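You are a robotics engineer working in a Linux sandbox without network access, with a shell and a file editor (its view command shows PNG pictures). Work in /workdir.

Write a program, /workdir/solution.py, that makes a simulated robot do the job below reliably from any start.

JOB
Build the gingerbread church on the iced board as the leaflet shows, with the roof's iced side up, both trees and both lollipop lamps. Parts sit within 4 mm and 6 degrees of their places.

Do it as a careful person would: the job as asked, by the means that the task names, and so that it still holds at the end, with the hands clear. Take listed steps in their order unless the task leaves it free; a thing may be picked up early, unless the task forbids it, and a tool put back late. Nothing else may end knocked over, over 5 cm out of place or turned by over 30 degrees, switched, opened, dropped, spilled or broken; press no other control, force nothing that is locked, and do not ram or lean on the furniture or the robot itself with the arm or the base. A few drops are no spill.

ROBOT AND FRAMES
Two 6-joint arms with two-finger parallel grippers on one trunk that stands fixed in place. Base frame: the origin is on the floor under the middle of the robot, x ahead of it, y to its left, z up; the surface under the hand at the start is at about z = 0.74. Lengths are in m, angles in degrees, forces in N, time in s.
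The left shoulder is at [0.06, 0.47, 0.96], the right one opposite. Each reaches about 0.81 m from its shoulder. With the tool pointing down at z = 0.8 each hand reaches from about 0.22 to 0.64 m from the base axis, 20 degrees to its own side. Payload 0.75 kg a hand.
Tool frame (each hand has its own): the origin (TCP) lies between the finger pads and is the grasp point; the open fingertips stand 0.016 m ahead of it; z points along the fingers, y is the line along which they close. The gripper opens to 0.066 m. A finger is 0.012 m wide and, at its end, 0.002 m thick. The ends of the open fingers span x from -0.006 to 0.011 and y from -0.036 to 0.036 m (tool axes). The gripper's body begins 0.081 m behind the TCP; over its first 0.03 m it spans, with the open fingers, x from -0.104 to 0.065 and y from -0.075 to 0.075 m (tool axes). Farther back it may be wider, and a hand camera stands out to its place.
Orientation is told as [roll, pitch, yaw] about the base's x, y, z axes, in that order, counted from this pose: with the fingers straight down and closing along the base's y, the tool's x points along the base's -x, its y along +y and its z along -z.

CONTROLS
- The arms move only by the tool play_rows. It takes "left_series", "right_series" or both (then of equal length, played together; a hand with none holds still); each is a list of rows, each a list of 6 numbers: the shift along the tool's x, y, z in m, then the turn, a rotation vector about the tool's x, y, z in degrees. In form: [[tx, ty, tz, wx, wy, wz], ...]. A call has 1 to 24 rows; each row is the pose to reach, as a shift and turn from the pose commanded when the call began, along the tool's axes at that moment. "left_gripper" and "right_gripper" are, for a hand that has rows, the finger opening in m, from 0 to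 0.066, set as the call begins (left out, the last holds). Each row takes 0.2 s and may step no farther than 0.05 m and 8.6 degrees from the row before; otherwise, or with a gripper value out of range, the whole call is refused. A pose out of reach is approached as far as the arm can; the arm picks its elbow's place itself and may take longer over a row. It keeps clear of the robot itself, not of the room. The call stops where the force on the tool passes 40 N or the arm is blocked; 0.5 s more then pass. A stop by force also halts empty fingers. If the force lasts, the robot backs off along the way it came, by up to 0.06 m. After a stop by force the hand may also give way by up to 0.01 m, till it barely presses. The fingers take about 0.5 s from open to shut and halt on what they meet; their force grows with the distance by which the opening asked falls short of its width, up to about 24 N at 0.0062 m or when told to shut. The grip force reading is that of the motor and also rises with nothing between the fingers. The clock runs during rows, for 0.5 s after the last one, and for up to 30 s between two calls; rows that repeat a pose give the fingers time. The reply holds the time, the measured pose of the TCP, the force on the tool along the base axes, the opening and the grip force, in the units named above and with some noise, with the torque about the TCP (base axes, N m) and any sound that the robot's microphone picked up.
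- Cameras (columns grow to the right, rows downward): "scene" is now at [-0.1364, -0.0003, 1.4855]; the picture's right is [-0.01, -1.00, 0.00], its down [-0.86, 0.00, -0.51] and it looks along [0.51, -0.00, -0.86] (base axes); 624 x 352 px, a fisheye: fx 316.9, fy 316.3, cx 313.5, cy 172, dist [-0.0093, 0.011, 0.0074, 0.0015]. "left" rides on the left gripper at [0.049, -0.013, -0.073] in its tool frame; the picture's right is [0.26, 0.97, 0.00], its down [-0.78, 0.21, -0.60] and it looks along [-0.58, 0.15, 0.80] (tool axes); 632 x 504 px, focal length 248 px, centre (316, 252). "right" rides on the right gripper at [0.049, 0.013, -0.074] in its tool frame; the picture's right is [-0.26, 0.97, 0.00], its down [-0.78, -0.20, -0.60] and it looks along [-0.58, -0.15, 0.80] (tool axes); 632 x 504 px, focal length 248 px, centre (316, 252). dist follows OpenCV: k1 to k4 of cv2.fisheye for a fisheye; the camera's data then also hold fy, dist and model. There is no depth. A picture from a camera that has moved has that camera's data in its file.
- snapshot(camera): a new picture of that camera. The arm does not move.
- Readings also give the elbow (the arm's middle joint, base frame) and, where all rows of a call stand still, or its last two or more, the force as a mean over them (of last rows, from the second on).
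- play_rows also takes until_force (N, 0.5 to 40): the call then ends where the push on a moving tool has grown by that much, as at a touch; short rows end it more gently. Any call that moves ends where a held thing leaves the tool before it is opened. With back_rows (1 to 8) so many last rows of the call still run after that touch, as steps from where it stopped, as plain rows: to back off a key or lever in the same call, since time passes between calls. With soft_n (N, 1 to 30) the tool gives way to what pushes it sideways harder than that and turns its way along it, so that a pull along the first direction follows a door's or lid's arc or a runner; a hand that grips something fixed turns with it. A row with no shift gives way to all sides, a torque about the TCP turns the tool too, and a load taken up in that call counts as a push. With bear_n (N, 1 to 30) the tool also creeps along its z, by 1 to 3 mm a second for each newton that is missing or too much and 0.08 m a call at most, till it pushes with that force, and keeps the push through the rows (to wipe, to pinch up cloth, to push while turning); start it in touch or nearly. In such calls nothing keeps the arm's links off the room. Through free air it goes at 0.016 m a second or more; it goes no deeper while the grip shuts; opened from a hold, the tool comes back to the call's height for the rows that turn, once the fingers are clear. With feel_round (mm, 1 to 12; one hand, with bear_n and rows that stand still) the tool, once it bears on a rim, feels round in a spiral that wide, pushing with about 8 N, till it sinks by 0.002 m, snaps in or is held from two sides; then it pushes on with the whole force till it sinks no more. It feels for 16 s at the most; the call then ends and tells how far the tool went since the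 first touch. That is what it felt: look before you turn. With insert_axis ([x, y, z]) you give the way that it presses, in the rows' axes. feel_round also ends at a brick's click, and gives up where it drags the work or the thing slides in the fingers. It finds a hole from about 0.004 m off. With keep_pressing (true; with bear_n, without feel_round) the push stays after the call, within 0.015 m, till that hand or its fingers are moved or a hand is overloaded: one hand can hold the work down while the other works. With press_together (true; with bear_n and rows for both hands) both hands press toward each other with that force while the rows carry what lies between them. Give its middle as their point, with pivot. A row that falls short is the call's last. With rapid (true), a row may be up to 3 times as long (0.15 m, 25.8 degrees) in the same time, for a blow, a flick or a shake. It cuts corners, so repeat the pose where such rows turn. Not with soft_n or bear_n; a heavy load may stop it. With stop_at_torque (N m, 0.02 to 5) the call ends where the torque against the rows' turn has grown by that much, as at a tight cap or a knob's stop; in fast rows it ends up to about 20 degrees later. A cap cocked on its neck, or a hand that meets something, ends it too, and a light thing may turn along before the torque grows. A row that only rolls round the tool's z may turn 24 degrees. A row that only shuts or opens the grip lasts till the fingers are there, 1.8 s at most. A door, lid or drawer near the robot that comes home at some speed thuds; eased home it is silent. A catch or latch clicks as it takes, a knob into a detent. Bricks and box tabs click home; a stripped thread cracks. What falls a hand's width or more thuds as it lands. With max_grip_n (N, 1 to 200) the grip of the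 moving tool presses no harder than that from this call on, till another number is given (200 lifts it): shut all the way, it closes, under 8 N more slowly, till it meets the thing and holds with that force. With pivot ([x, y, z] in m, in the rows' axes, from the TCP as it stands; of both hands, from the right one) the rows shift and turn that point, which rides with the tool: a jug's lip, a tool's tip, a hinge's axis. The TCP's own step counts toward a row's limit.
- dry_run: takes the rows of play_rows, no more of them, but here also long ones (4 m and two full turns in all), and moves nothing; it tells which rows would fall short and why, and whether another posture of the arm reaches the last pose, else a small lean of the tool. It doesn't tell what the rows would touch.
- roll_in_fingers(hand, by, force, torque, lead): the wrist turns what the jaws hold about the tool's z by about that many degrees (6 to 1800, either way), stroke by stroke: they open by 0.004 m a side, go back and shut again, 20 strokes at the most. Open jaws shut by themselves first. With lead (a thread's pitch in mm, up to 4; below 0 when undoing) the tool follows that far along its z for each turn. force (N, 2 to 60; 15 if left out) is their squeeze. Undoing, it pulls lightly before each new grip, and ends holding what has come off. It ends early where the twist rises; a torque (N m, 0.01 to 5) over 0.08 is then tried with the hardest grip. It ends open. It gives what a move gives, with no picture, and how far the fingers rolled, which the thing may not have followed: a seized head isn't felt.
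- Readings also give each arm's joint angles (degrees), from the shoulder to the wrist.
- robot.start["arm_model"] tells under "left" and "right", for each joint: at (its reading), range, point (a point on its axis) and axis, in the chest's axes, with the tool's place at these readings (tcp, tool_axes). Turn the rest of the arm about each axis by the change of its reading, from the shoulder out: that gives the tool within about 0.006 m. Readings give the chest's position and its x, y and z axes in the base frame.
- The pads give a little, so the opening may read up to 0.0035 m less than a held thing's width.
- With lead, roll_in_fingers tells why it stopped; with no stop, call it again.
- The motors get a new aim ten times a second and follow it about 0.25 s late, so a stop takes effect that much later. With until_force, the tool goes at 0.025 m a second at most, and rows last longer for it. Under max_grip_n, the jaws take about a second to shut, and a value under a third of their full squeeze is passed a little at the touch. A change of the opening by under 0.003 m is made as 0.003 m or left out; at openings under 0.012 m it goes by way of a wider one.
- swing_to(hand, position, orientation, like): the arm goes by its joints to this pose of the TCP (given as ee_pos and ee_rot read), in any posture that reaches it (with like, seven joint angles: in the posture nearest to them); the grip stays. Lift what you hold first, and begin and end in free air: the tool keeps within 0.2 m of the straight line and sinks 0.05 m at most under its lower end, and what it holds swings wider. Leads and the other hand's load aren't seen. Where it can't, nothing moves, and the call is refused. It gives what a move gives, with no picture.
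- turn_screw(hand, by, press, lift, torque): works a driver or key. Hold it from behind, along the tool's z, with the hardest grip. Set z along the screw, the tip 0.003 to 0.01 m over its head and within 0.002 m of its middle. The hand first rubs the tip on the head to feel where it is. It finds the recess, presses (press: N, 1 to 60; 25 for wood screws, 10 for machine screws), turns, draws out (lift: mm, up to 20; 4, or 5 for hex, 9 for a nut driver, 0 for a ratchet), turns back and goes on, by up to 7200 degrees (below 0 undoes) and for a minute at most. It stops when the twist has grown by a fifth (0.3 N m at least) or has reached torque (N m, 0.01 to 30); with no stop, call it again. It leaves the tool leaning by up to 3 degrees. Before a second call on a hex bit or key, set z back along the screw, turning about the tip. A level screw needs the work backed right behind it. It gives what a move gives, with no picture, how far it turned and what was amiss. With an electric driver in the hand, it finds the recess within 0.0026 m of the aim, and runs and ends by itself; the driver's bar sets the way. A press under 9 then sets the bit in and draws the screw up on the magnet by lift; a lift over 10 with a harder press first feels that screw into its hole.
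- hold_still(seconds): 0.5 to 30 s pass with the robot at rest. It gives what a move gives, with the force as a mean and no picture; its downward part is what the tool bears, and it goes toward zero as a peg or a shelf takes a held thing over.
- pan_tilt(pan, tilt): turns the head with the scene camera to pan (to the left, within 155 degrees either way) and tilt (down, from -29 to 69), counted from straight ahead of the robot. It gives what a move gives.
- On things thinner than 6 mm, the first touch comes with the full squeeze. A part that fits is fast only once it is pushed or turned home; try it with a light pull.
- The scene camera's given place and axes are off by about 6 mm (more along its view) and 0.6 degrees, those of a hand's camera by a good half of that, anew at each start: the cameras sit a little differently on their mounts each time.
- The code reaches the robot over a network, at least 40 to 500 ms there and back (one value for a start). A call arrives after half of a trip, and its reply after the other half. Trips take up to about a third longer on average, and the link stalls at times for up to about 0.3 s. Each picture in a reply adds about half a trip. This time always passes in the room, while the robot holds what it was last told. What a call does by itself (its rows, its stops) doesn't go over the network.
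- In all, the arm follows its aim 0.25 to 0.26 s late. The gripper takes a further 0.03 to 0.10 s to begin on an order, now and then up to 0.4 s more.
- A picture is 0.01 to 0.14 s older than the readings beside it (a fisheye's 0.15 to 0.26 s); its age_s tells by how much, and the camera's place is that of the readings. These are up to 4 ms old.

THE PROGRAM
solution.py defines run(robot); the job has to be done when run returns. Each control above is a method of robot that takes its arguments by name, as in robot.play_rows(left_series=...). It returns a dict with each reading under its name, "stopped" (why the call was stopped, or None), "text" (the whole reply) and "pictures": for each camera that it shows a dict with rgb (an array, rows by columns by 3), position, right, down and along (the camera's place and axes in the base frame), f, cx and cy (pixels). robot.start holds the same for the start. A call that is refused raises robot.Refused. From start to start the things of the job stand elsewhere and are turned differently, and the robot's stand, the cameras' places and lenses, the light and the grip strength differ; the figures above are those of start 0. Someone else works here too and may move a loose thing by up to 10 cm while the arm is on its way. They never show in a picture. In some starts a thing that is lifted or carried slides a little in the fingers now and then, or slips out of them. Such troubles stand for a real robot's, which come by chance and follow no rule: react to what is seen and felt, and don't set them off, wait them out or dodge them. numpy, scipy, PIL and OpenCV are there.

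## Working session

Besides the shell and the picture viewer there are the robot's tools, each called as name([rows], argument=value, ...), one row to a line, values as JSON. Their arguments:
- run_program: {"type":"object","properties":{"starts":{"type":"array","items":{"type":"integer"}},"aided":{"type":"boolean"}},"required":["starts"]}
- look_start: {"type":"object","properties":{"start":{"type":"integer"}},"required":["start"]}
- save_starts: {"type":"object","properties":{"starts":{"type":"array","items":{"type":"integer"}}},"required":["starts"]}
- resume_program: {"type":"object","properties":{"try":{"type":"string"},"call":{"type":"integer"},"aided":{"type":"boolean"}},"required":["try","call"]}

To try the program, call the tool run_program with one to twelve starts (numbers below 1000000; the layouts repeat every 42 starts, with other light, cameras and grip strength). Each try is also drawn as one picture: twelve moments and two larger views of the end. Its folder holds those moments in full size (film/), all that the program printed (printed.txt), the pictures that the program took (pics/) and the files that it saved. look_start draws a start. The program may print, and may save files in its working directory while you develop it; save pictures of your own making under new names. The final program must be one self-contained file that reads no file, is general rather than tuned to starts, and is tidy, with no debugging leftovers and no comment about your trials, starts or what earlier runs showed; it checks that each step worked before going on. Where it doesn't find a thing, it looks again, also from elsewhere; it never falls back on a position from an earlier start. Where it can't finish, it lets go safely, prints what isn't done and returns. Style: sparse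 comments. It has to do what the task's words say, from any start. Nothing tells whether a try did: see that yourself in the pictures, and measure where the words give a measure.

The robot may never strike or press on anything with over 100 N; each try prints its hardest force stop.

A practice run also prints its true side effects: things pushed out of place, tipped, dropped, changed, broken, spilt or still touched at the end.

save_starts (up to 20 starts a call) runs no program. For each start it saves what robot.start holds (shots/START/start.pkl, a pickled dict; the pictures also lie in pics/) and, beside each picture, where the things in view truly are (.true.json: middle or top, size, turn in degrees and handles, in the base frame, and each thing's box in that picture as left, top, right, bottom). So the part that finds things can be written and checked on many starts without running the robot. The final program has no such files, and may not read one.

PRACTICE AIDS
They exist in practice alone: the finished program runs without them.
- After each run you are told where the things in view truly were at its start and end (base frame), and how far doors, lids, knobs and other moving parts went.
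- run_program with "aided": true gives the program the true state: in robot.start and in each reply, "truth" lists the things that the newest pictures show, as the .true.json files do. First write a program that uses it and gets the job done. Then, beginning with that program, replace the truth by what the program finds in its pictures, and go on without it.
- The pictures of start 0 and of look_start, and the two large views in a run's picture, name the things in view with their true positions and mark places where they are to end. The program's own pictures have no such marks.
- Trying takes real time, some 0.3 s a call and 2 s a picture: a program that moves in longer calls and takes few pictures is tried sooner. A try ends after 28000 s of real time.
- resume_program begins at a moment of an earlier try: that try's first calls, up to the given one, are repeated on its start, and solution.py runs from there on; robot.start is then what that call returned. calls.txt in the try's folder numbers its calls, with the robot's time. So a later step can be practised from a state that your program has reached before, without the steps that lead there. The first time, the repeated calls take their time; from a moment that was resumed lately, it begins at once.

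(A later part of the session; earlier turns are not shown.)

View /workdir/tmp/a.png

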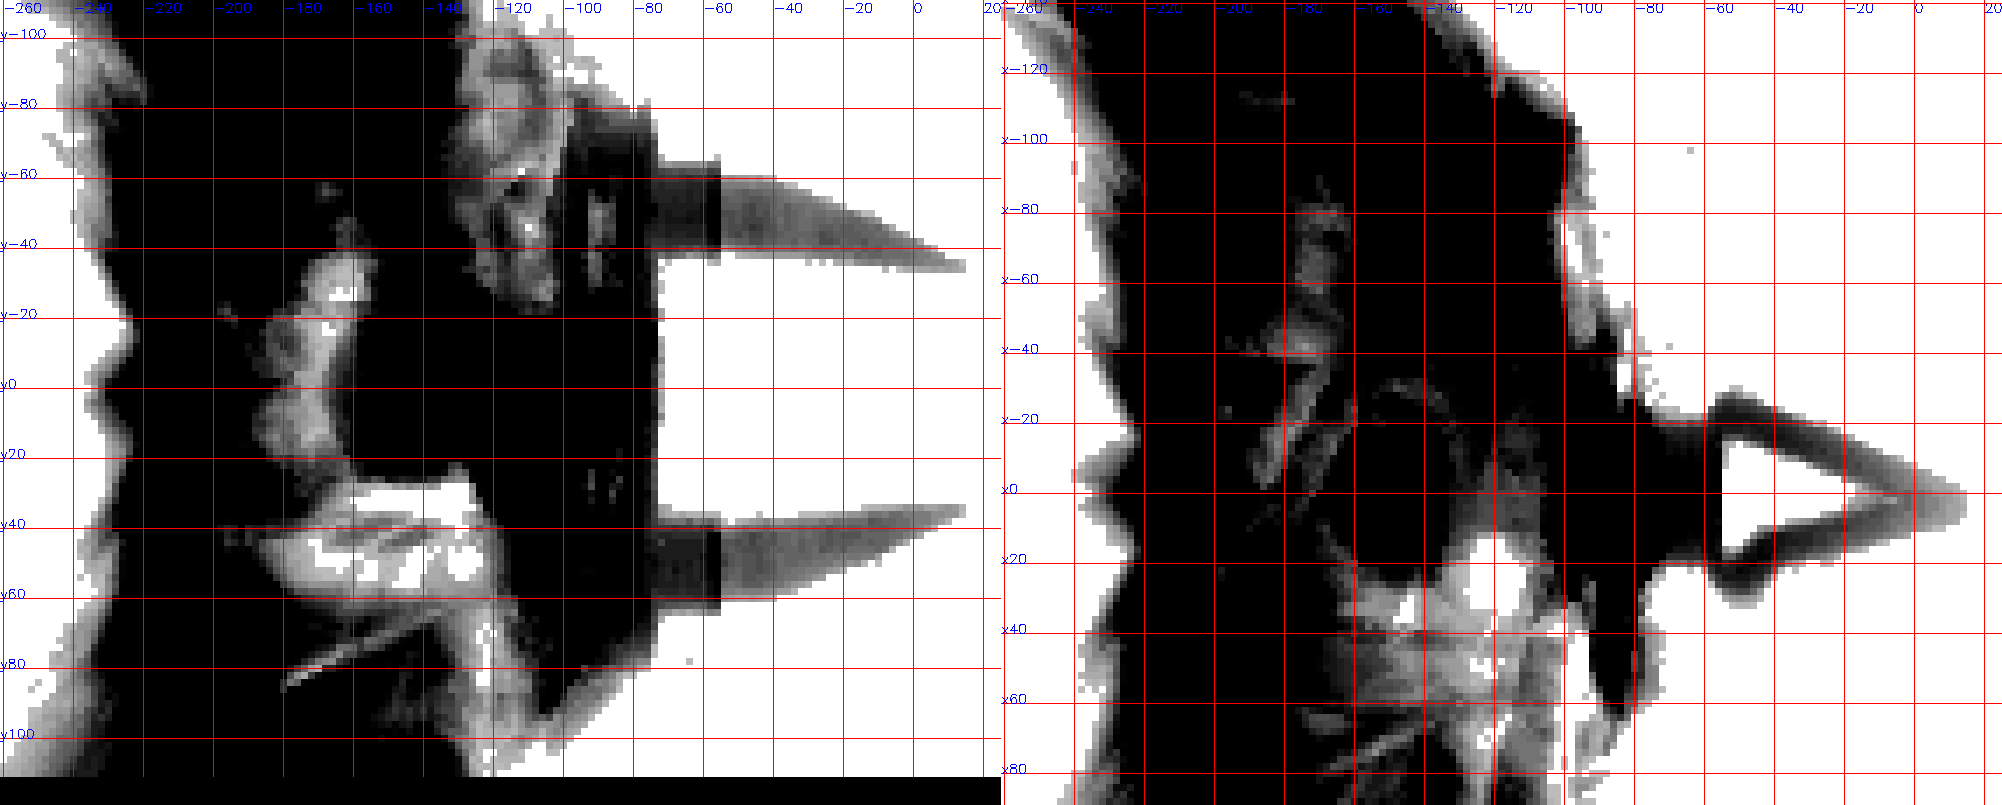

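```bash
cd /workdir && ls && wc -l src/*.py
```

```text
an.py
cal.py
carve.py
errfit.py
exp.py
explore_lib.py
geo.py
geo_set.py
pics
r2.py
r3.py
r4.py
rect.py
runs
sfm.py
shots
solution.py
src
start0
tmp
tools.py
  232 src/a_base.py
   77 src/b_shapes.py
  116 src/c_edges.py
   52 src/d_kin.py
  158 src/e_world.py
  635 total
```

```bash
cd /workdir && cat src/a_base.py src/b_shapes.py
```

```text
"""Builds the gingerbread church: model-based vision, a two-arm grasp planner and a joint-space servo."""
import itertools

import cv2
import numpy as np
from scipy.spatial.transform import Rotation

DEG, MM = np.pi / 180, 1e-3
EYE = np.eye(4)
SIDES = ('left', 'right')
TABLE = 0.74


class Failed(Exception):
    """A step did not work."""


# ---------------------------------------------------------------- poses

def shift(x=0.0, y=0.0, z=0.0):
    """Translation, in mm."""
    T = np.eye(4)
    T[:3, 3] = x * MM, y * MM, z * MM
    return T


def turn(axis, degrees):
    i, j = {'x': (1, 2), 'y': (2, 0), 'z': (0, 1)}[axis]
    T = np.eye(4)
    T[i, i] = T[j, j] = np.cos(degrees * DEG)
    T[j, i] = np.sin(degrees * DEG)
    T[i, j] = -T[j, i]
    return T


def pose(R, p):
    T = np.eye(4)
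    T[:3, :3], T[:3, 3] = R, p
    return T


def moved(T, offset):
    return pose(T[:3, :3], T[:3, 3] + offset)


def inv(T):
    return pose(T[:3, :3].T, -T[:3, :3].T @ T[:3, 3])


def expm(d):
    return pose(cv2.Rodrigues(np.array(d[:3], float))[0], d[3:])


def logm(T):
    return np.r_[Rotation.from_matrix(T[:3, :3]).as_rotvec(), T[:3, 3]]


def apply(T, X):
    return X @ T[:3, :3].T + T[:3, 3]


def norm(v):
    return np.linalg.norm(v, axis=-1)


def unit(v):
    return v / np.maximum(norm(v), 1e-12)[..., None]


def dot(a, b):
    return np.einsum('...i,...i', a, b)


def adjoint(T):
    """Maps a twist (turn, shift) in the frame T to the base frame."""
    A = np.zeros((6, 6))
    A[:3, :3] = A[3:, 3:] = T[:3, :3]
    A[3:, :3] = np.cross(T[:3, 3], T[:3, :3].T).T
    return A


def apart(A, B):
    """Distance in mm and angle in degrees between two poses."""
    cosine = (np.sum(A[:3, :3] * B[:3, :3]) - 1) / 2
    return norm(A[:3, 3] - B[:3, 3]) / MM, np.arccos(np.clip(cosine, -1, 1)) / DEG


def heading(T):
    return np.arctan2(T[1, 0], T[0, 0]) / DEG


# ---------------------------------------------------------------- shapes

BROWN, GREEN, WHITE, YELLOW, WAFFLE, BLUE, WOOD, BLACK, RED, ANY = range(10)
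SMOOTH, SHARP = 0, 1
PLANES = 14


class Shape:
    """Convex solids (for sight lines and clearance) and sample points on their edges. Built in mm."""

    def __init__(self):
        self.samples, self.solids = [], []

    def add_solid(self, normals, corners, hue, at):
        normals, corners = unit(np.array(normals, float)) @ at[:3, :3].T, apply(at, np.array(corners) * MM)
        planes = np.c_[normals, (corners @ normals.T).max(0)]
        middle = (corners.min(0) + corners.max(0)) / 2
        self.solids.append((np.resize(planes, (PLANES, 4)), np.r_[middle, norm(corners - middle).max()], hue, corners))

    def add_samples(self, points, along, n1, n2, hue, kind, at, bevel=0.0):
        vectors = [np.broadcast_to(v, points.shape) @ at[:3, :3].T for v in (along, n1, n2)]
        self.samples.append(np.c_[apply(at, points * MM), *vectors, np.tile([bevel * MM, hue, kind], (len(points), 1))])

    def add_edge(self, a, b, n1, n2, hue, at, bevel=0.0, step=2.0):
        a, b, n1, n2 = (np.array(v, float) for v in (a, b, n1, n2))
        count = int((norm(b - a) - 0.73) / step)
        if count:
            inset = bevel * (n1 + n2) / max(1 + n1 @ n2, 0.3)
            points = a + np.outer((np.arange(count) + 0.8) / (count + 0.6), b - a) - inset
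            self.add_samples(points, unit(b - a), n1, n2, hue, SHARP, at, bevel)

    def plate(self, outline, thick, hue, at=EYE, bevel=0.4, step=2.0):
        """A counter-clockwise outline in x and z, extruded along y."""
        P = np.insert(np.array(outline, float), 1, 0, axis=1)
        Q = np.roll(P, -1, 0)
        out = unit(np.cross([0, 1, 0], Q - P))
        half = np.array([0, thick / 2, 0])
        for k in range(len(P)):
            for s in (1, -1):
                self.add_edge(P[k] + s * half, Q[k] + s * half, out[k], (0, s, 0), hue, at, bevel, step)
            if np.cross(out[k - 1], out[k])[1] < -0.3:
                self.add_edge(P[k] - half, P[k] + half, out[k - 1], out[k], hue, at, bevel, step / 2)
        levels = np.unique(P[:, 2].round(2))
        for low, high in zip(levels, levels[1:]):
            ks = [k for k in range(len(P)) if (P[k, 2] - (low + high) / 2) * (Q[k, 2] - (low + high) / 2) < 0]
            ends = {k: [P[k] + (Q[k] - P[k]) * (z - P[k, 2]) / (Q[k, 2] - P[k, 2]) for z in (low, high)] for k in ks}
            ks.sort(key=lambda k: ends[k][0][0] + ends[k][1][0])
            for a, b in zip(ks[::2], ks[1::2]):
                normals = [out[a], out[b], (0, 1, 0), (0, -1, 0), (0, 0, 1), (0, 0, -1)]
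                self.add_solid(normals, [c + s * half for c in ends[a] + ends[b] for s in (1, -1)], hue, at)
        return self

    def box(self, size, hue, at=EYE, **more):
        """Stands on the origin of `at`."""
        x, y, z = size
        return self.plate([(-x / 2, 0), (x / 2, 0), (x / 2, z), (-x / 2, z)], y, hue, at, **more)

    def lathe(self, profile, hue, at=EYE, step=2.0, solid=True):
        """Points (radius, z), from the bottom outward and up, spun about z."""
        P = np.array(profile, float)
        d = np.diff(P, axis=0)
        out = unit(np.c_[d[:, 1], -d[:, 0]])

        def spun(r, z, count):
            a = np.arange(count) * 2 * np.pi / count
            return np.c_[r * np.cos(a), r * np.sin(a), np.full(count, z)]

        for k in range(len(d)):
            if abs(out[k, 0]) > 0.1:
                count = max(1, int(norm(d[k]) / step + 0.03))
                for t in (np.arange(count) + 0.5) / count:
                    n = spun(*out[k], 24)
                    self.add_samples(spun(*(P[k] + t * d[k]), 24), n, n, n, hue, SMOOTH, at)
            if solid and d[k, 1] > 0:
                corners = np.r_[spun(*P[k], 12), spun(*P[k + 1], 12)]
                self.add_solid(np.r_[spun(*out[k], 24)[1::2], [(0, 0, 1), (0, 0, -1)]], corners, hue, at)
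            if k and out[k - 1, 0] * out[k, 1] - out[k - 1, 1] * out[k, 0] > 0.45:
                count = max(12, int(2 * np.pi * P[k, 0] / step))
                along = np.cross([0, 0, 1], spun(1, 0, count))
                self.add_samples(spun(*P[k], count), along, spun(*out[k - 1], count), spun(*out[k], count), hue, SHARP, at)
        return self

    def bead(self, radii, hue, at):
        k = np.arange(130) + 0.5
        z = 1 - k / 65
        ball = np.c_[np.sqrt(1 - z * z) * np.cos(2.39996 * k), np.sqrt(1 - z * z) * np.sin(2.39996 * k), z]
        n = unit(ball / radii)
        self.add_samples(ball * radii, n, n, n, hue, SMOOTH, at)
        normals = np.r_[np.eye(3), -np.eye(3), list(itertools.product((1, -1), repeat=3))] / radii
        self.add_solid(normals, ball * radii * 0.88, hue, at)
        return self

    def done(self):
        self.planes, self.balls, self.solid_hue = (np.array([s[k] for s in self.solids]) for k in range(3))
        self.corners = np.concatenate([s[3] for s in self.solids])
        S = np.concatenate(self.samples) if self.samples else np.zeros((0, 15))
        S = S[self.distance(S[:, :3]) + S[:, 12] > -0.15 * MM]
        self.points, self.along, self.n1, self.n2 = S[:, 0:3], S[:, 3:6], S[:, 6:9], S[:, 9:12]
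        self.bevel, self.hue, self.kind = S[:, 12], S[:, 13].astype(int), S[:, 14].astype(int)
        self.middle = (self.corners.min(0) + self.corners.max(0)) / 2
        self.radius = norm(self.corners - self.middle).max()
        return self

    def distance(self, X, reach=12 * MM):
        """Signed distance of points from the solids (never overestimated), capped at `reach`."""
        near = dot(X, X)[:, None] - 2 * X @ self.balls[:, :3].T + dot(self.balls[:, :3], self.balls[:, :3])
        i, j = np.nonzero(near < (self.balls[:, 3] + reach) ** 2)
        result = np.full(len(X), reach)
        np.minimum.at(result, i, (dot(self.planes[j, :, :3], X[i, None]) - self.planes[j, :, 3]).max(1, initial=-1))
        return result


class Scenery:
    """Shapes at given poses, as seen from one eye point."""

    def __init__(self, placed, eye):
        self.placed = placed
        self.normals = np.concatenate([s.planes[..., :3] @ T[:3, :3].T for s, T in placed]).astype(np.float32)
        self.heights = np.concatenate([s.planes[..., 3] - s.planes[..., :3] @ apply(inv(T), eye) for s, T in placed])
        self.heights = self.heights.astype(np.float32)
        self.centres = np.concatenate([apply(T, s.balls[:, :3]) for s, T in placed]) - eye
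        tangent = dot(self.centres, self.centres) - np.concatenate([s.balls[:, 3] for s, _ in placed]) ** 2
        self.cone = np.where(tangent > 0, np.sqrt(np.abs(tangent)), -9).astype(np.float32)
        self.hue = np.r_[np.concatenate([s.solid_hue for s, _ in placed]), ANY]
        self.owner = np.r_[np.concatenate([np.full(len(s.balls), k) for k, (s, _) in enumerate(placed)]), -1]

    def owner_of(self, shape, T):
        return next((k for k, (s, at) in enumerate(self.placed) if s is shape and np.allclose(at, T)), -2)

    def cast(self, rays):
        """Depth and index of the first solid along each unit ray (-1 for none)."""
        rays = rays.astype(np.float32)
        i, j = np.nonzero(rays @ self.centres.T.astype(np.float32) > self.cone)
        rate = dot(self.normals[j], rays[i, None])
        t = self.heights[j] / np.where(rate == 0, 1e-9, rate)
        enter, leave = np.where(rate < 0, t, -9).max(1, initial=-9), np.where(rate < 0, 9, t).min(1, initial=9)
        hit = np.nonzero((enter < leave) & (enter > 0))[0]
        hit = hit[np.argsort(-enter[hit])]
        depth, solid = np.full(len(rays), 9.0), np.full(len(rays), -1)
        depth[i[hit]], solid[i[hit]] = enter[hit], j[hit]
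        return depth, solid


# ---------------------------------------------------------------- the kit (mm; plates stand on their origin, along x)

def mirrored(half):
    return half + [(-x, z) for x, z in half[::-1] if x]


def cookie(half, hue=BROWN):
    return Shape().plate(mirrored(half), 5.85, hue).done()


TIERS = [(25.9, 0), (25.9, 9.5), (18, 26), (21.8, 26), (13.4, 44), (16.4, 44)]
GABLE_U, NAVE_U, TOWER_U, AXIS_V = (-8.9, 101.1), 46.1, -73.9, 31.3
TREE_U, LAMP_U, FRONT_V = (21.1, 99.1), (-108.9, -50.9), -66.7
RACK_PITCH = (0, 66, 134, 200)


def board_shape():
    s = Shape().box((280, 215, 8), BLUE, shift(z=-8))
    s.samples = []
    channels = [(shift(u, AXIS_V) @ turn('z', 90), np.arange(-4, 5) * 7.08, 66.7) for u in GABLE_U]
    channels += [(shift(TOWER_U + u, AXIS_V) @ turn('z', 90), np.arange(-1.5, 2) * 6.9, 37.75) for u in (-20, 20)]
    channels += [(shift(u, FRONT_V), (-18.3, -10.7, 10.7, 18.3), 29.7) for u in TREE_U]
    for (at, beads, stop), e in itertools.product(channels, (1, -1)):
        s.bead((3.1, 5.15, 6), WHITE, at @ shift(e * stop, 0, 3.9))
        for x in beads:
            s.bead((4.67, 3.14, 6.1), WHITE, at @ shift(x, e * 6.6, 3.7))
    for u in LAMP_U:
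        s.lathe([(9, 0), (9, 14.6), (4, 14.6)], WHITE, shift(u, FRONT_V))
    return s.done()


def tray_shape(x0, x1, y0, y1, racks, holders, cradles=()):
    s = Shape().box((x1 - x0, y1 - y0, 8), WOOD, shift((x0 + x1) / 2, (y0 + y1) / 2, -8), step=6)
    for (x, y, height), e in itertools.product(racks, (1, -1)):
        s.box((44.5, 5.6, height), WOOD, shift(x, y + e * 6.6), step=3)
    for x, y, radius, height in holders:
        s.lathe([(radius, 0), (radius, height), (4, height)], WOOD, shift(x, y))
    for x, y in cradles:
        s.box((8, 24, 12), WOOD, shift(x, y), step=30)
    return s.done()


def cap_shape():
    s = Shape().box((58, 58, 5), BROWN).box((32, 32, 6), BROWN, shift(z=-6))
    a = np.linspace(-45, 225, 19) * DEG
    s.lathe(np.c_[23.5 + 3.3 * np.cos(a), 8.3 + 4.7 * np.sin(a)], WHITE, solid=False)
    for k in range(12):
        corners = list(itertools.product((-2.2, 2.2), (-6, 6), (5, 11)))
        s.add_solid(np.r_[np.eye(3), -np.eye(3)], corners, WHITE, turn('z', 30 * k) @ shift(23.2))
    return s.done()


SHAPES = {
    'gable': cookie([(63, 0), (63, 61.7), (60.5, 64.2), (54.3, 57.6), (43.7, 68), (43.7, 33.6), (36.3, 33.6), (36.3, 75.5),
                     (0, 111.8)]),
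    'nave wall': cookie([(51.3, 0), (51.3, 34.5), (58.7, 34.5), (58.7, 0), (69.9, 0), (69.9, 65.8)]),
    'lower tower wall': cookie([(33.9, 0), (33.9, 124.9), (23.7, 124.9), (23.7, 62), (16.3, 62), (16.3, 124.9)]),
    'upper tower wall': cookie([(16.3, 0), (16.3, 63), (23.7, 63), (23.7, 0), (33.9, 0), (33.9, 124.9)]),
    'roof panel': cookie([(72.9, 0), (72.9, 73.9)]),
    'lower tree half': cookie(TIERS + [(8, 61.7), (3.7, 61.7), (3.7, 33.6)], GREEN),
    'upper tree half': cookie([(3.7, 34.5), (3.7, 0)] + TIERS + [(0, 73.7)], GREEN),
    'cap': cap_shape(),
    'candy cane': Shape().lathe([(0, -65), (5.9, -65), (5.9, 65), (0, 65)], RED, turn('y', 90)).done(),
    'spire': Shape().lathe([(0, 0), (19.6, 0), (19.6, 12.5), (8.8, 67.5)], WAFFLE)
                    .lathe([(0, 67.5), (8.5, 67.5), (8.5, 80.5), (4, 80.5)], WHITE).done(),
    'cross': Shape().plate(mirrored([(4.1, 0), (4.1, 19.3), (13.8, 19.3), (13.8, 27.6), (4.1, 27.6), (4.1, 37.7)]), 6.3,
                           YELLOW, step=1.5).done(),
    'lollipop': Shape().lathe([(0, 0), (2.05, 0), (2.05, 48)], WHITE)
                       .lathe([(0, 48), (4.9, 48), (8.9, 52), (8.9, 64), (4, 69), (0, 69)], YELLOW, step=1.5).done(),
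    'board': board_shape(),
    'left tray': tray_shape(-259, 79.6, -30, 230, [(0, y, 11.3) for y in RACK_PITCH] + [(-170, y, 11.3) for y in (134, 200)],
                            [(-210, 0, 10, 20), (-145, 0, 10, 20)], [(-215, 66), (-125, 66)]),
    'right tray': tray_shape(-284.6, 44.6, -230, 30, [(x, -y, h) for y in RACK_PITCH for x, h in ((0, 20.3), (-115, 11.4))],
                             [(-230, -185, 9.5, 12)]),
}
```

```bash
cd /workdir && cat src/c_edges.py src/d_kin.py src/e_world.py
```

```text
# ---------------------------------------------------------------- edges in a picture

# Per hue: log(red/green) and log(blue/green), their spreads, and the correlation between them.
CHROMA = np.array([[0.66, -0.45, 0.17, 0.22, -0.5], [-0.55, -0.55, 0.30, 0.25, 0.0], [0.08, -0.09, 0.06, 0.08, -0.6],
                   [0.33, -1.50, 0.14, 0.55, 0.0], [0.47, -0.80, 0.09, 0.20, -0.5], [-0.10, 0.09, 0.06, 0.06, -0.6],
                   [0.24, -0.38, 0.07, 0.11, -0.6], [0.05, -0.08, 0.15, 0.15, 0.0], [1.30, 0.00, 0.40, 0.30, 0.0],
                   [0.00, 0.00, 9.00, 9.00, 0.0]], np.float32)


def likeness(rgb, hue):
    """How well colours match a hue, from 0 to 1."""
    L = np.log(rgb + 6)
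    c = CHROMA[hue]
    u, v = (L[..., 0] - L[..., 1] - c[..., 0]) / c[..., 2], (L[..., 2] - L[..., 1] - c[..., 1]) / c[..., 3]
    miss = (u * u - 2 * c[..., 4] * u * v + v * v) / (1 - c[..., 4] ** 2)
    top = np.maximum(np.maximum(rgb[..., 0], rgb[..., 1]), rgb[..., 2])
    like = np.where(hue == BLACK, np.clip((85 - top) / 35, 0, 1), np.clip((top - 25) / 35, 0, 1) / (1 + (miss / 5) ** 2))
    return np.maximum(like, (hue == RED) * likeness(rgb, WHITE)) if np.any(hue == RED) else like


class Picture:
    def __init__(self, data, gains):
        self.rgb = cv2.GaussianBlur(data['rgb'].astype(np.float32) * gains.astype(np.float32), (0, 0), 0.7)
        self.f, self.centre = data['f'], np.array([data['cx'], data['cy']]) - 0.5
        self.size = np.array(self.rgb.shape[1::-1])
        self.maps = {}

    def pixels(self, camera, X):
        Y = apply(inv(camera), X)
        return Y[..., :2] / np.maximum(Y[..., 2:], 1e-3) * self.f + self.centre

    def rays(self, camera, pixels):
        return unit(np.insert((pixels - self.centre) / self.f, 2, 1, axis=-1)) @ camera[:3, :3].T

    def shows(self, pixels, border=5):
        return ((pixels > border) & (pixels < self.size - border)).all(-1)

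    def colours(self, pixels):
        return cv2.remap(self.rgb, pixels.astype(np.float32), None, cv2.INTER_LINEAR, borderMode=cv2.BORDER_REPLICATE)

    def hue_at(self, pixels, hues, blur):
        """Likeness to the hues (one per column) at the pixels, from blurred maps."""
        result = np.zeros(pixels.shape[:2], np.float32)
        for hue in set(hues.tolist()):
            if hue not in self.maps:
                self.maps[hue] = likeness(self.rgb, hue).astype(np.float32)
            if (hue, blur) not in self.maps:
                self.maps[hue, blur] = cv2.GaussianBlur(self.maps[hue], (0, 0), blur)
            at = np.ascontiguousarray(pixels[:, hues == hue], np.float32)
            result[:, hues == hue] = cv2.remap(self.maps[hue, blur], at, None, cv2.INTER_LINEAR)
        return result


class Outline:
    """The edge samples of one placed shape that a camera should see, with the hues expected beside them."""

    def __init__(self, shape, T, picture, camera, scenery):
        eye, R = apply(inv(T), camera[:3, 3]), T[:3, :3]
        sight = unit(shape.points - eye)
        f1, f2 = dot(shape.n1, sight), dot(shape.n2, sight)
        sharp = shape.kind == SHARP
        crease = sharp & (np.maximum(f1, f2) < -0.02)
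        k = np.nonzero(np.where(sharp, np.minimum(f1, f2) < 0, np.abs(f1) < 0.131))[0]
        sight, sharp, crease, bulge = sight[k], sharp[k, None], crease[k], unit(shape.n1[k] + shape.n2[k])
        across = np.where(sharp, np.cross(shape.along[k], sight), bulge - sight * f1[k, None])
        facing = norm(across) > 0.2
        across = unit(across) * np.where(dot(across, bulge) < 0, -1, 1)[:, None]
        X = apply(T, shape.points[k] + shape.bevel[k, None] * np.where(crease[:, None], bulge, across))
        across = across @ R.T
        pixels = picture.pixels(camera, X)
        normal = across @ camera[:3, :2]
        scale = picture.f / np.maximum((X - camera[:3, 3]) @ camera[:3, 2], 1e-3) / norm(normal)
        normal = unit(normal)
        ok = np.nonzero(facing & picture.shows(pixels))[0]
        cell = np.c_[pixels[ok] / 2.5, normal[ok] * 1.2].round().astype(int) @ [1, 300, 90000, 450000]
        ok = ok[np.unique(cell, return_index=True)[1]]
        self.in_view = len(ok)
        offsets = np.array([0, -2.2, 2.2, -4, 4])[:, None, None]
        depth, solid = scenery.cast(picture.rays(camera, pixels[ok] + offsets * normal[ok]).reshape(-1, 3))
        depth, hues = depth.reshape(5, -1) - norm(X[ok] - camera[:3, 3]), scenery.hue[solid].reshape(5, -1)
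        owner = scenery.owner[solid].reshape(5, -1)
        hidden = (depth < -1.5 * MM) & (owner != scenery.owner_of(shape, T))
        clear = (depth[0] > -1.5 * MM) & ~hidden[:3].any(0) & ~(hidden & (hues == BLACK)).any(0)
        clear &= ~crease[ok] | (hues[1] == hues[2])
        ok = ok[clear]
        self.index, self.X, self.across, self.scale = k[ok], X[ok], across[ok], scale[ok]
        self.pixels, self.normal, self.crease = pixels[ok], normal[ok], crease[ok]
        self.hue = shape.hue[self.index]
        self.behind = np.where(self.crease, self.hue, hues[2, clear])
        self.jacobian = np.c_[np.cross(self.X, self.across), self.across] * self.scale[:, None]

    def search(self, picture, span):
        """Finds colour steps along each normal: their offsets in pixels and how well they fit."""
        steps = np.arange(-span - 2, span + 3)
        C = picture.colours(self.pixels[:, None] + steps[:, None] * self.normal[:, None])
        slope = norm(C[:, 2:] - C[:, :-2])
        before, peak, after = slope[:, :-2], slope[:, 1:-1], slope[:, 2:]
        self.offsets = steps[2:-2] + np.clip(0.5 * (before - after) / np.minimum(before - 2 * peak + after, -1e-6), -0.5, 0.5)
        contrast = np.maximum(peak - 4, 0) / (norm(C[:, 2:-2]) + 30)
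        like = likeness(C, self.hue[:, None])
        inside, outside = like[:, :-4], like[:, 4:]
        distinct = (self.behind != self.hue)[:, None]
        fit = np.where(distinct, (0.03 + inside) * (1.05 - outside), 0.5 * (0.03 + inside) * (0.1 + outside))
        self.scores = ((peak > before) & (peak >= after)) * contrast / (contrast + 0.06) * fit

    def match(self, predicted, sigma):
        """Soft assignment: the offset each sample should move by, and its weight."""
        W = self.scores * np.exp(-0.5 * ((self.offsets - predicted[:, None]) / np.reshape(sigma, (-1, 1))) ** 2)
        total = W.sum(1) + 1e-9
        return (W * self.offsets).sum(1) / total, total / (total + 0.12)

    def quality(self):
        """How much of the outline was found, from 0 to 1."""
        return np.average(self.weight, weights=np.where(self.behind == self.hue, 0.25, 1))


# ---------------------------------------------------------------- arm kinematics

SHOULDER = {'left': np.array([0.06, 0.47, 0.96]), 'right': np.array([0.06, -0.47, 0.96])}
READING_SIGN = {'left': np.array([-1, 1, 1, -1, 1, -1]), 'right': np.ones(6)}
LOWEST, HIGHEST = np.array([-150, -95, 20, -168, 12, -168]) * DEG, np.array([150, 66, 172, 168, 121, 168]) * DEG
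UPPER_ARM, BEND, FOREARM, WRIST = np.hypot(0.05955, 0.3), np.arctan2(0.05955, 0.3), 0.3, 0.1997
DOWN = np.diag([-1.0, 1, -1, 1])


def links(side, q):
    """The frame of each joint; the last one is the tool."""
    a = q / DEG
    waist = moved(turn('z', a[0]), SHOULDER[side])
    shoulder = waist @ turn('y', a[1])
    elbow = shoulder @ shift(59.55, 0, 300) @ turn('y', a[2])
    roll = elbow @ shift(z=FOREARM / MM) @ turn('z', a[3])
    wrist = roll @ turn('y', a[4])
    return waist, shoulder, elbow, roll, wrist, wrist @ turn('z', a[5]) @ shift(z=WRIST / MM)


def forward(side, q):
    return links(side, q)[-1]


def joint_twists(side, q):
    return np.array([adjoint(T)[:, k] for T, k in zip(links(side, q), (2, 1, 1, 2, 1, 2))]).T


def inverse(side, T):
    """Joint angles for tool poses (any leading shape), and the margin in degrees to the nearest limit."""
    w = T[..., :3, 3] - WRIST * T[..., :3, 2] - SHOULDER[side]
    waist = np.arctan2(w[..., 1], w[..., 0])
    cosine = (dot(w, w) - UPPER_ARM ** 2 - FOREARM ** 2) / (2 * UPPER_ARM * FOREARM)
    fold = np.arccos(np.clip(cosine, -1, 1))
    slope = np.arctan2(norm(w[..., :2]), w[..., 2]) - np.arctan2(FOREARM * np.sin(fold), UPPER_ARM + FOREARM * np.cos(fold))
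    c, s, cp, sp = np.cos(waist), np.sin(waist), np.cos(slope + fold), np.sin(slope + fold)
    M = np.stack([c * cp, s * cp, -sp, -s, c, 0 * c, c * sp, s * sp, cp], -1).reshape(c.shape + (3, 3)) @ T[..., :3, :3]
    q = np.stack([waist, slope - BEND, fold + BEND, np.arctan2(M[..., 1, 2], M[..., 0, 2]),
                  np.arccos(np.clip(M[..., 2, 2], -1, 1)), np.arctan2(M[..., 2, 1], -M[..., 2, 0])], -1)
    return q, np.minimum(q - LOWEST, HIGHEST - q).min(-1) / DEG - 100 * np.maximum(cosine - 1, 0)


def read_tool(reply, side):
    roll, pitch, yaw = reply[side + '_ee_rot']
    return moved(turn('z', yaw) @ turn('y', pitch) @ turn('x', roll) @ DOWN, reply[side + '_ee_pos'])


def read_camera(data):
    u, _, v = np.linalg.svd(np.array([data['right'], data['down'], data['along']]).T)
    return pose(u @ v, data['position'])


# ---------------------------------------------------------------- the estimate of where everything is

def spread(degrees, mm):
    return np.r_[np.ones(3) * degrees * DEG, np.ones(3) * mm * MM]


def level(degrees, mm, tilt=0.05, height=0.1):
    """The spread of a thing that rests on a level top."""
    return spread((tilt, tilt, degrees), (mm, mm, height))


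class Body:
    """Something with a pose relative to its parent, and six places in the world's covariance."""

    def __init__(self, world, kind, parent, local, sigma, shape=None):
        self.kind, self.parent, self.local, self.shape = kind, parent, local, shape or SHAPES.get(kind)
        self.slot = slice(6 * len(world.bodies), 6 * len(world.bodies) + 6)
        self.known, self.fit, self.seen = True, 0.0, 0
        world.bodies.append(self)
        world.P = np.pad(world.P, (0, 6))
        world.loosen(self, sigma)

    @property
    def pose(self):
        return self.parent.pose @ self.local if self.parent else self.local

    def twists(self):
        return adjoint(self.pose)

    def nudged(self, local, step):
        return local @ expm(step)


class Joints(Body):
    """The tool pose as read, corrected by an offset per joint (kept in `local`)."""

    def __init__(self, world, side):
        super().__init__(world, 'joints', None, np.zeros(6), np.array([0.7, 0.7, 0.7, 2.5, 2.5, 2.5]) * DEG)
        self.side, self.q = side, np.zeros(6)

    @property
    def pose(self):
        return forward(self.side, self.q + self.local)

    def twists(self):
        return joint_twists(self.side, self.q + self.local)

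    def nudged(self, local, step):
        return local + step


class World:
    """A Kalman filter over all poses, updated by fitting the shapes' edges to pictures."""

    MODEL_ERROR = spread(0.08, 0.12)

    def __init__(self):
        self.bodies, self.P = [], np.zeros((0, 0))

    def loosen(self, body, sigma):
        self.P[body.slot, body.slot] += np.diag(sigma ** 2)

    def attach(self, body, parent, T, sigma):
        """Forgets what was known of the body and puts it at the pose T."""
        body.parent, body.local, body.known = parent, inv(parent.pose) @ T if parent else T, True
        self.P[body.slot], self.P[:, body.slot] = 0, 0
        self.loosen(body, sigma)

    def fade(self, body, keep, sigma):
        body.local = expm(keep * logm(body.local))
        self.P[body.slot] *= keep
        self.P[:, body.slot] *= keep
        self.loosen(body, sigma * np.sqrt(1 - keep ** 2))

    def jacobian(self, body):
        J = np.zeros((6, len(self.P)))
        while body:
            J[:, body.slot], body = body.twists(), body.parent
        return J

    def covariance(self, body, seen_from):
        """Of the body's pose relative to another body, in its own axes."""
        J = adjoint(inv(body.pose)) @ (self.jacobian(body) - self.jacobian(seen_from))
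        return J @ self.P @ J.T

    def placed(self, without=()):
        return [(b.shape, b.pose) for b in self.bodies if b.shape and b.known and b not in without]

    def outlines(self, picture, camera, bodies, span):
        eye = camera.pose
        scenery = Scenery(self.placed(), eye[:3, 3])
        found = {b: Outline(b.shape, b.pose, picture, eye, scenery) for b in bodies}
        found = {b: o for b, o in found.items() if len(o.hue) >= 10}
        for o in found.values():
            o.search(picture, span)
        return found

    def update(self, picture, camera, bodies, spans=(7, 3), guess=None):
        """Fits the bodies' edges; `guess` is a first step for the whole state. Returns the outlines used."""
        before = [b.local for b in self.bodies]
        step, P, found = np.zeros(len(self.P)) if guess is None else guess, self.P, {}
        for span in spans:
            self.restore(before, step)
            found = self.outlines(picture, camera, bodies, span)
            if not found:
                break
            G = np.concatenate([self.jacobian(b) - self.jacobian(camera) for b in found])
            prior, start = G @ self.P @ G.T, (G @ step).reshape(-1, 6)
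            blocks = [slice(6 * k, 6 * k + 6) for k in range(len(found))]
            widths = []
            for (b, o), k in zip(found.items(), blocks):
                A = adjoint(moved(EYE, apply(b.pose, b.shape.middle))) * self.MODEL_ERROR
                prior[k, k] += A @ A.T
                widths.append(np.clip(1.5 * np.sqrt(dot(o.jacobian @ prior[k, k], o.jacobian)), 0.9, span / 2))
            twist = start
            for relax in (1, 1, 0.7, 0.5, 0.35, 0.2, 0) if span > 3 else (1, 0.5, 0, 0):
                H, g = np.zeros_like(prior), np.zeros(len(prior))
                for (b, o), k, width, t, t0 in zip(found.items(), blocks, widths, twist, start):
                    sigma = 0.9 + relax * (width - 0.9)
                    target, o.weight = o.match(o.jacobian @ (t - t0), sigma)
                    weighted = o.jacobian.T * (o.weight * np.where(o.crease, 0.3, 1) / sigma ** 2)
                    H[k, k], g[k] = weighted @ o.jacobian, weighted @ (target + o.jacobian @ t0)
                gain = np.linalg.solve(np.eye(len(g)) + H @ prior, np.c_[g, H])
                twist = (prior @ gain[:, 0]).reshape(-1, 6)
            PG = self.P @ G.T
            step, P = PG @ gain[:, 0], self.P - PG @ gain[:, 1:] @ PG.T
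        self.restore(before, step)
        self.P = (P + P.T) / 2
        for b in bodies:
            b.fit, b.seen = (found[b].quality(), len(found[b].hue)) if b in found else (0.0, 0)
        return found

    def restore(self, locals_, step):
        for b, local in zip(self.bodies, locals_):
            b.local = b.nudged(local, step[b.slot])

    def coarse_step(self, picture, camera, body):
        """Draws poses from the body's spread, homes in on those whose outline has its hue inside only."""
        eye, T, rng = camera.pose, body.pose, np.random.default_rng(0)
        o = Outline(body.shape, T, picture, eye, Scenery(self.placed(), eye[:3, 3]))
        k = np.nonzero(o.behind != o.hue)[0]
        if len(k) < 10:
            return None
        k = rng.permutation(k)[:220]
        C = self.covariance(body, camera) + 1e-12 * np.eye(6)
        root, X = np.linalg.cholesky(C), apply(inv(T), o.X[k])
        best = np.zeros((1, 6))
        for scale, blur, count in ((1.2, 2.5, 1500), (0.4, 2.5, 600), (0.25, 1.5, 600), (0.12, 1.5, 400), (0.06, 1, 300)):
            z = np.r_[best, best[rng.integers(len(best), size=count)] + scale * rng.standard_normal((count, 6))]
            d = z @ root.T
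            pixels = picture.pixels(inv(T) @ eye, X + np.cross(d[:, None, :3], X) + d[:, None, 3:])
            out = (1 + 0.6 * blur) * o.normal[k]
            score = picture.hue_at(pixels - out, o.hue[k], blur) - picture.hue_at(pixels + out, o.hue[k], blur)
            best = z[np.argsort(0.002 * dot(z, z) - score.mean(1))[:12]]
        J = adjoint(inv(T)) @ (self.jacobian(body) - self.jacobian(camera))
        return self.P @ J.T @ np.linalg.solve(C, root @ best[0])
```

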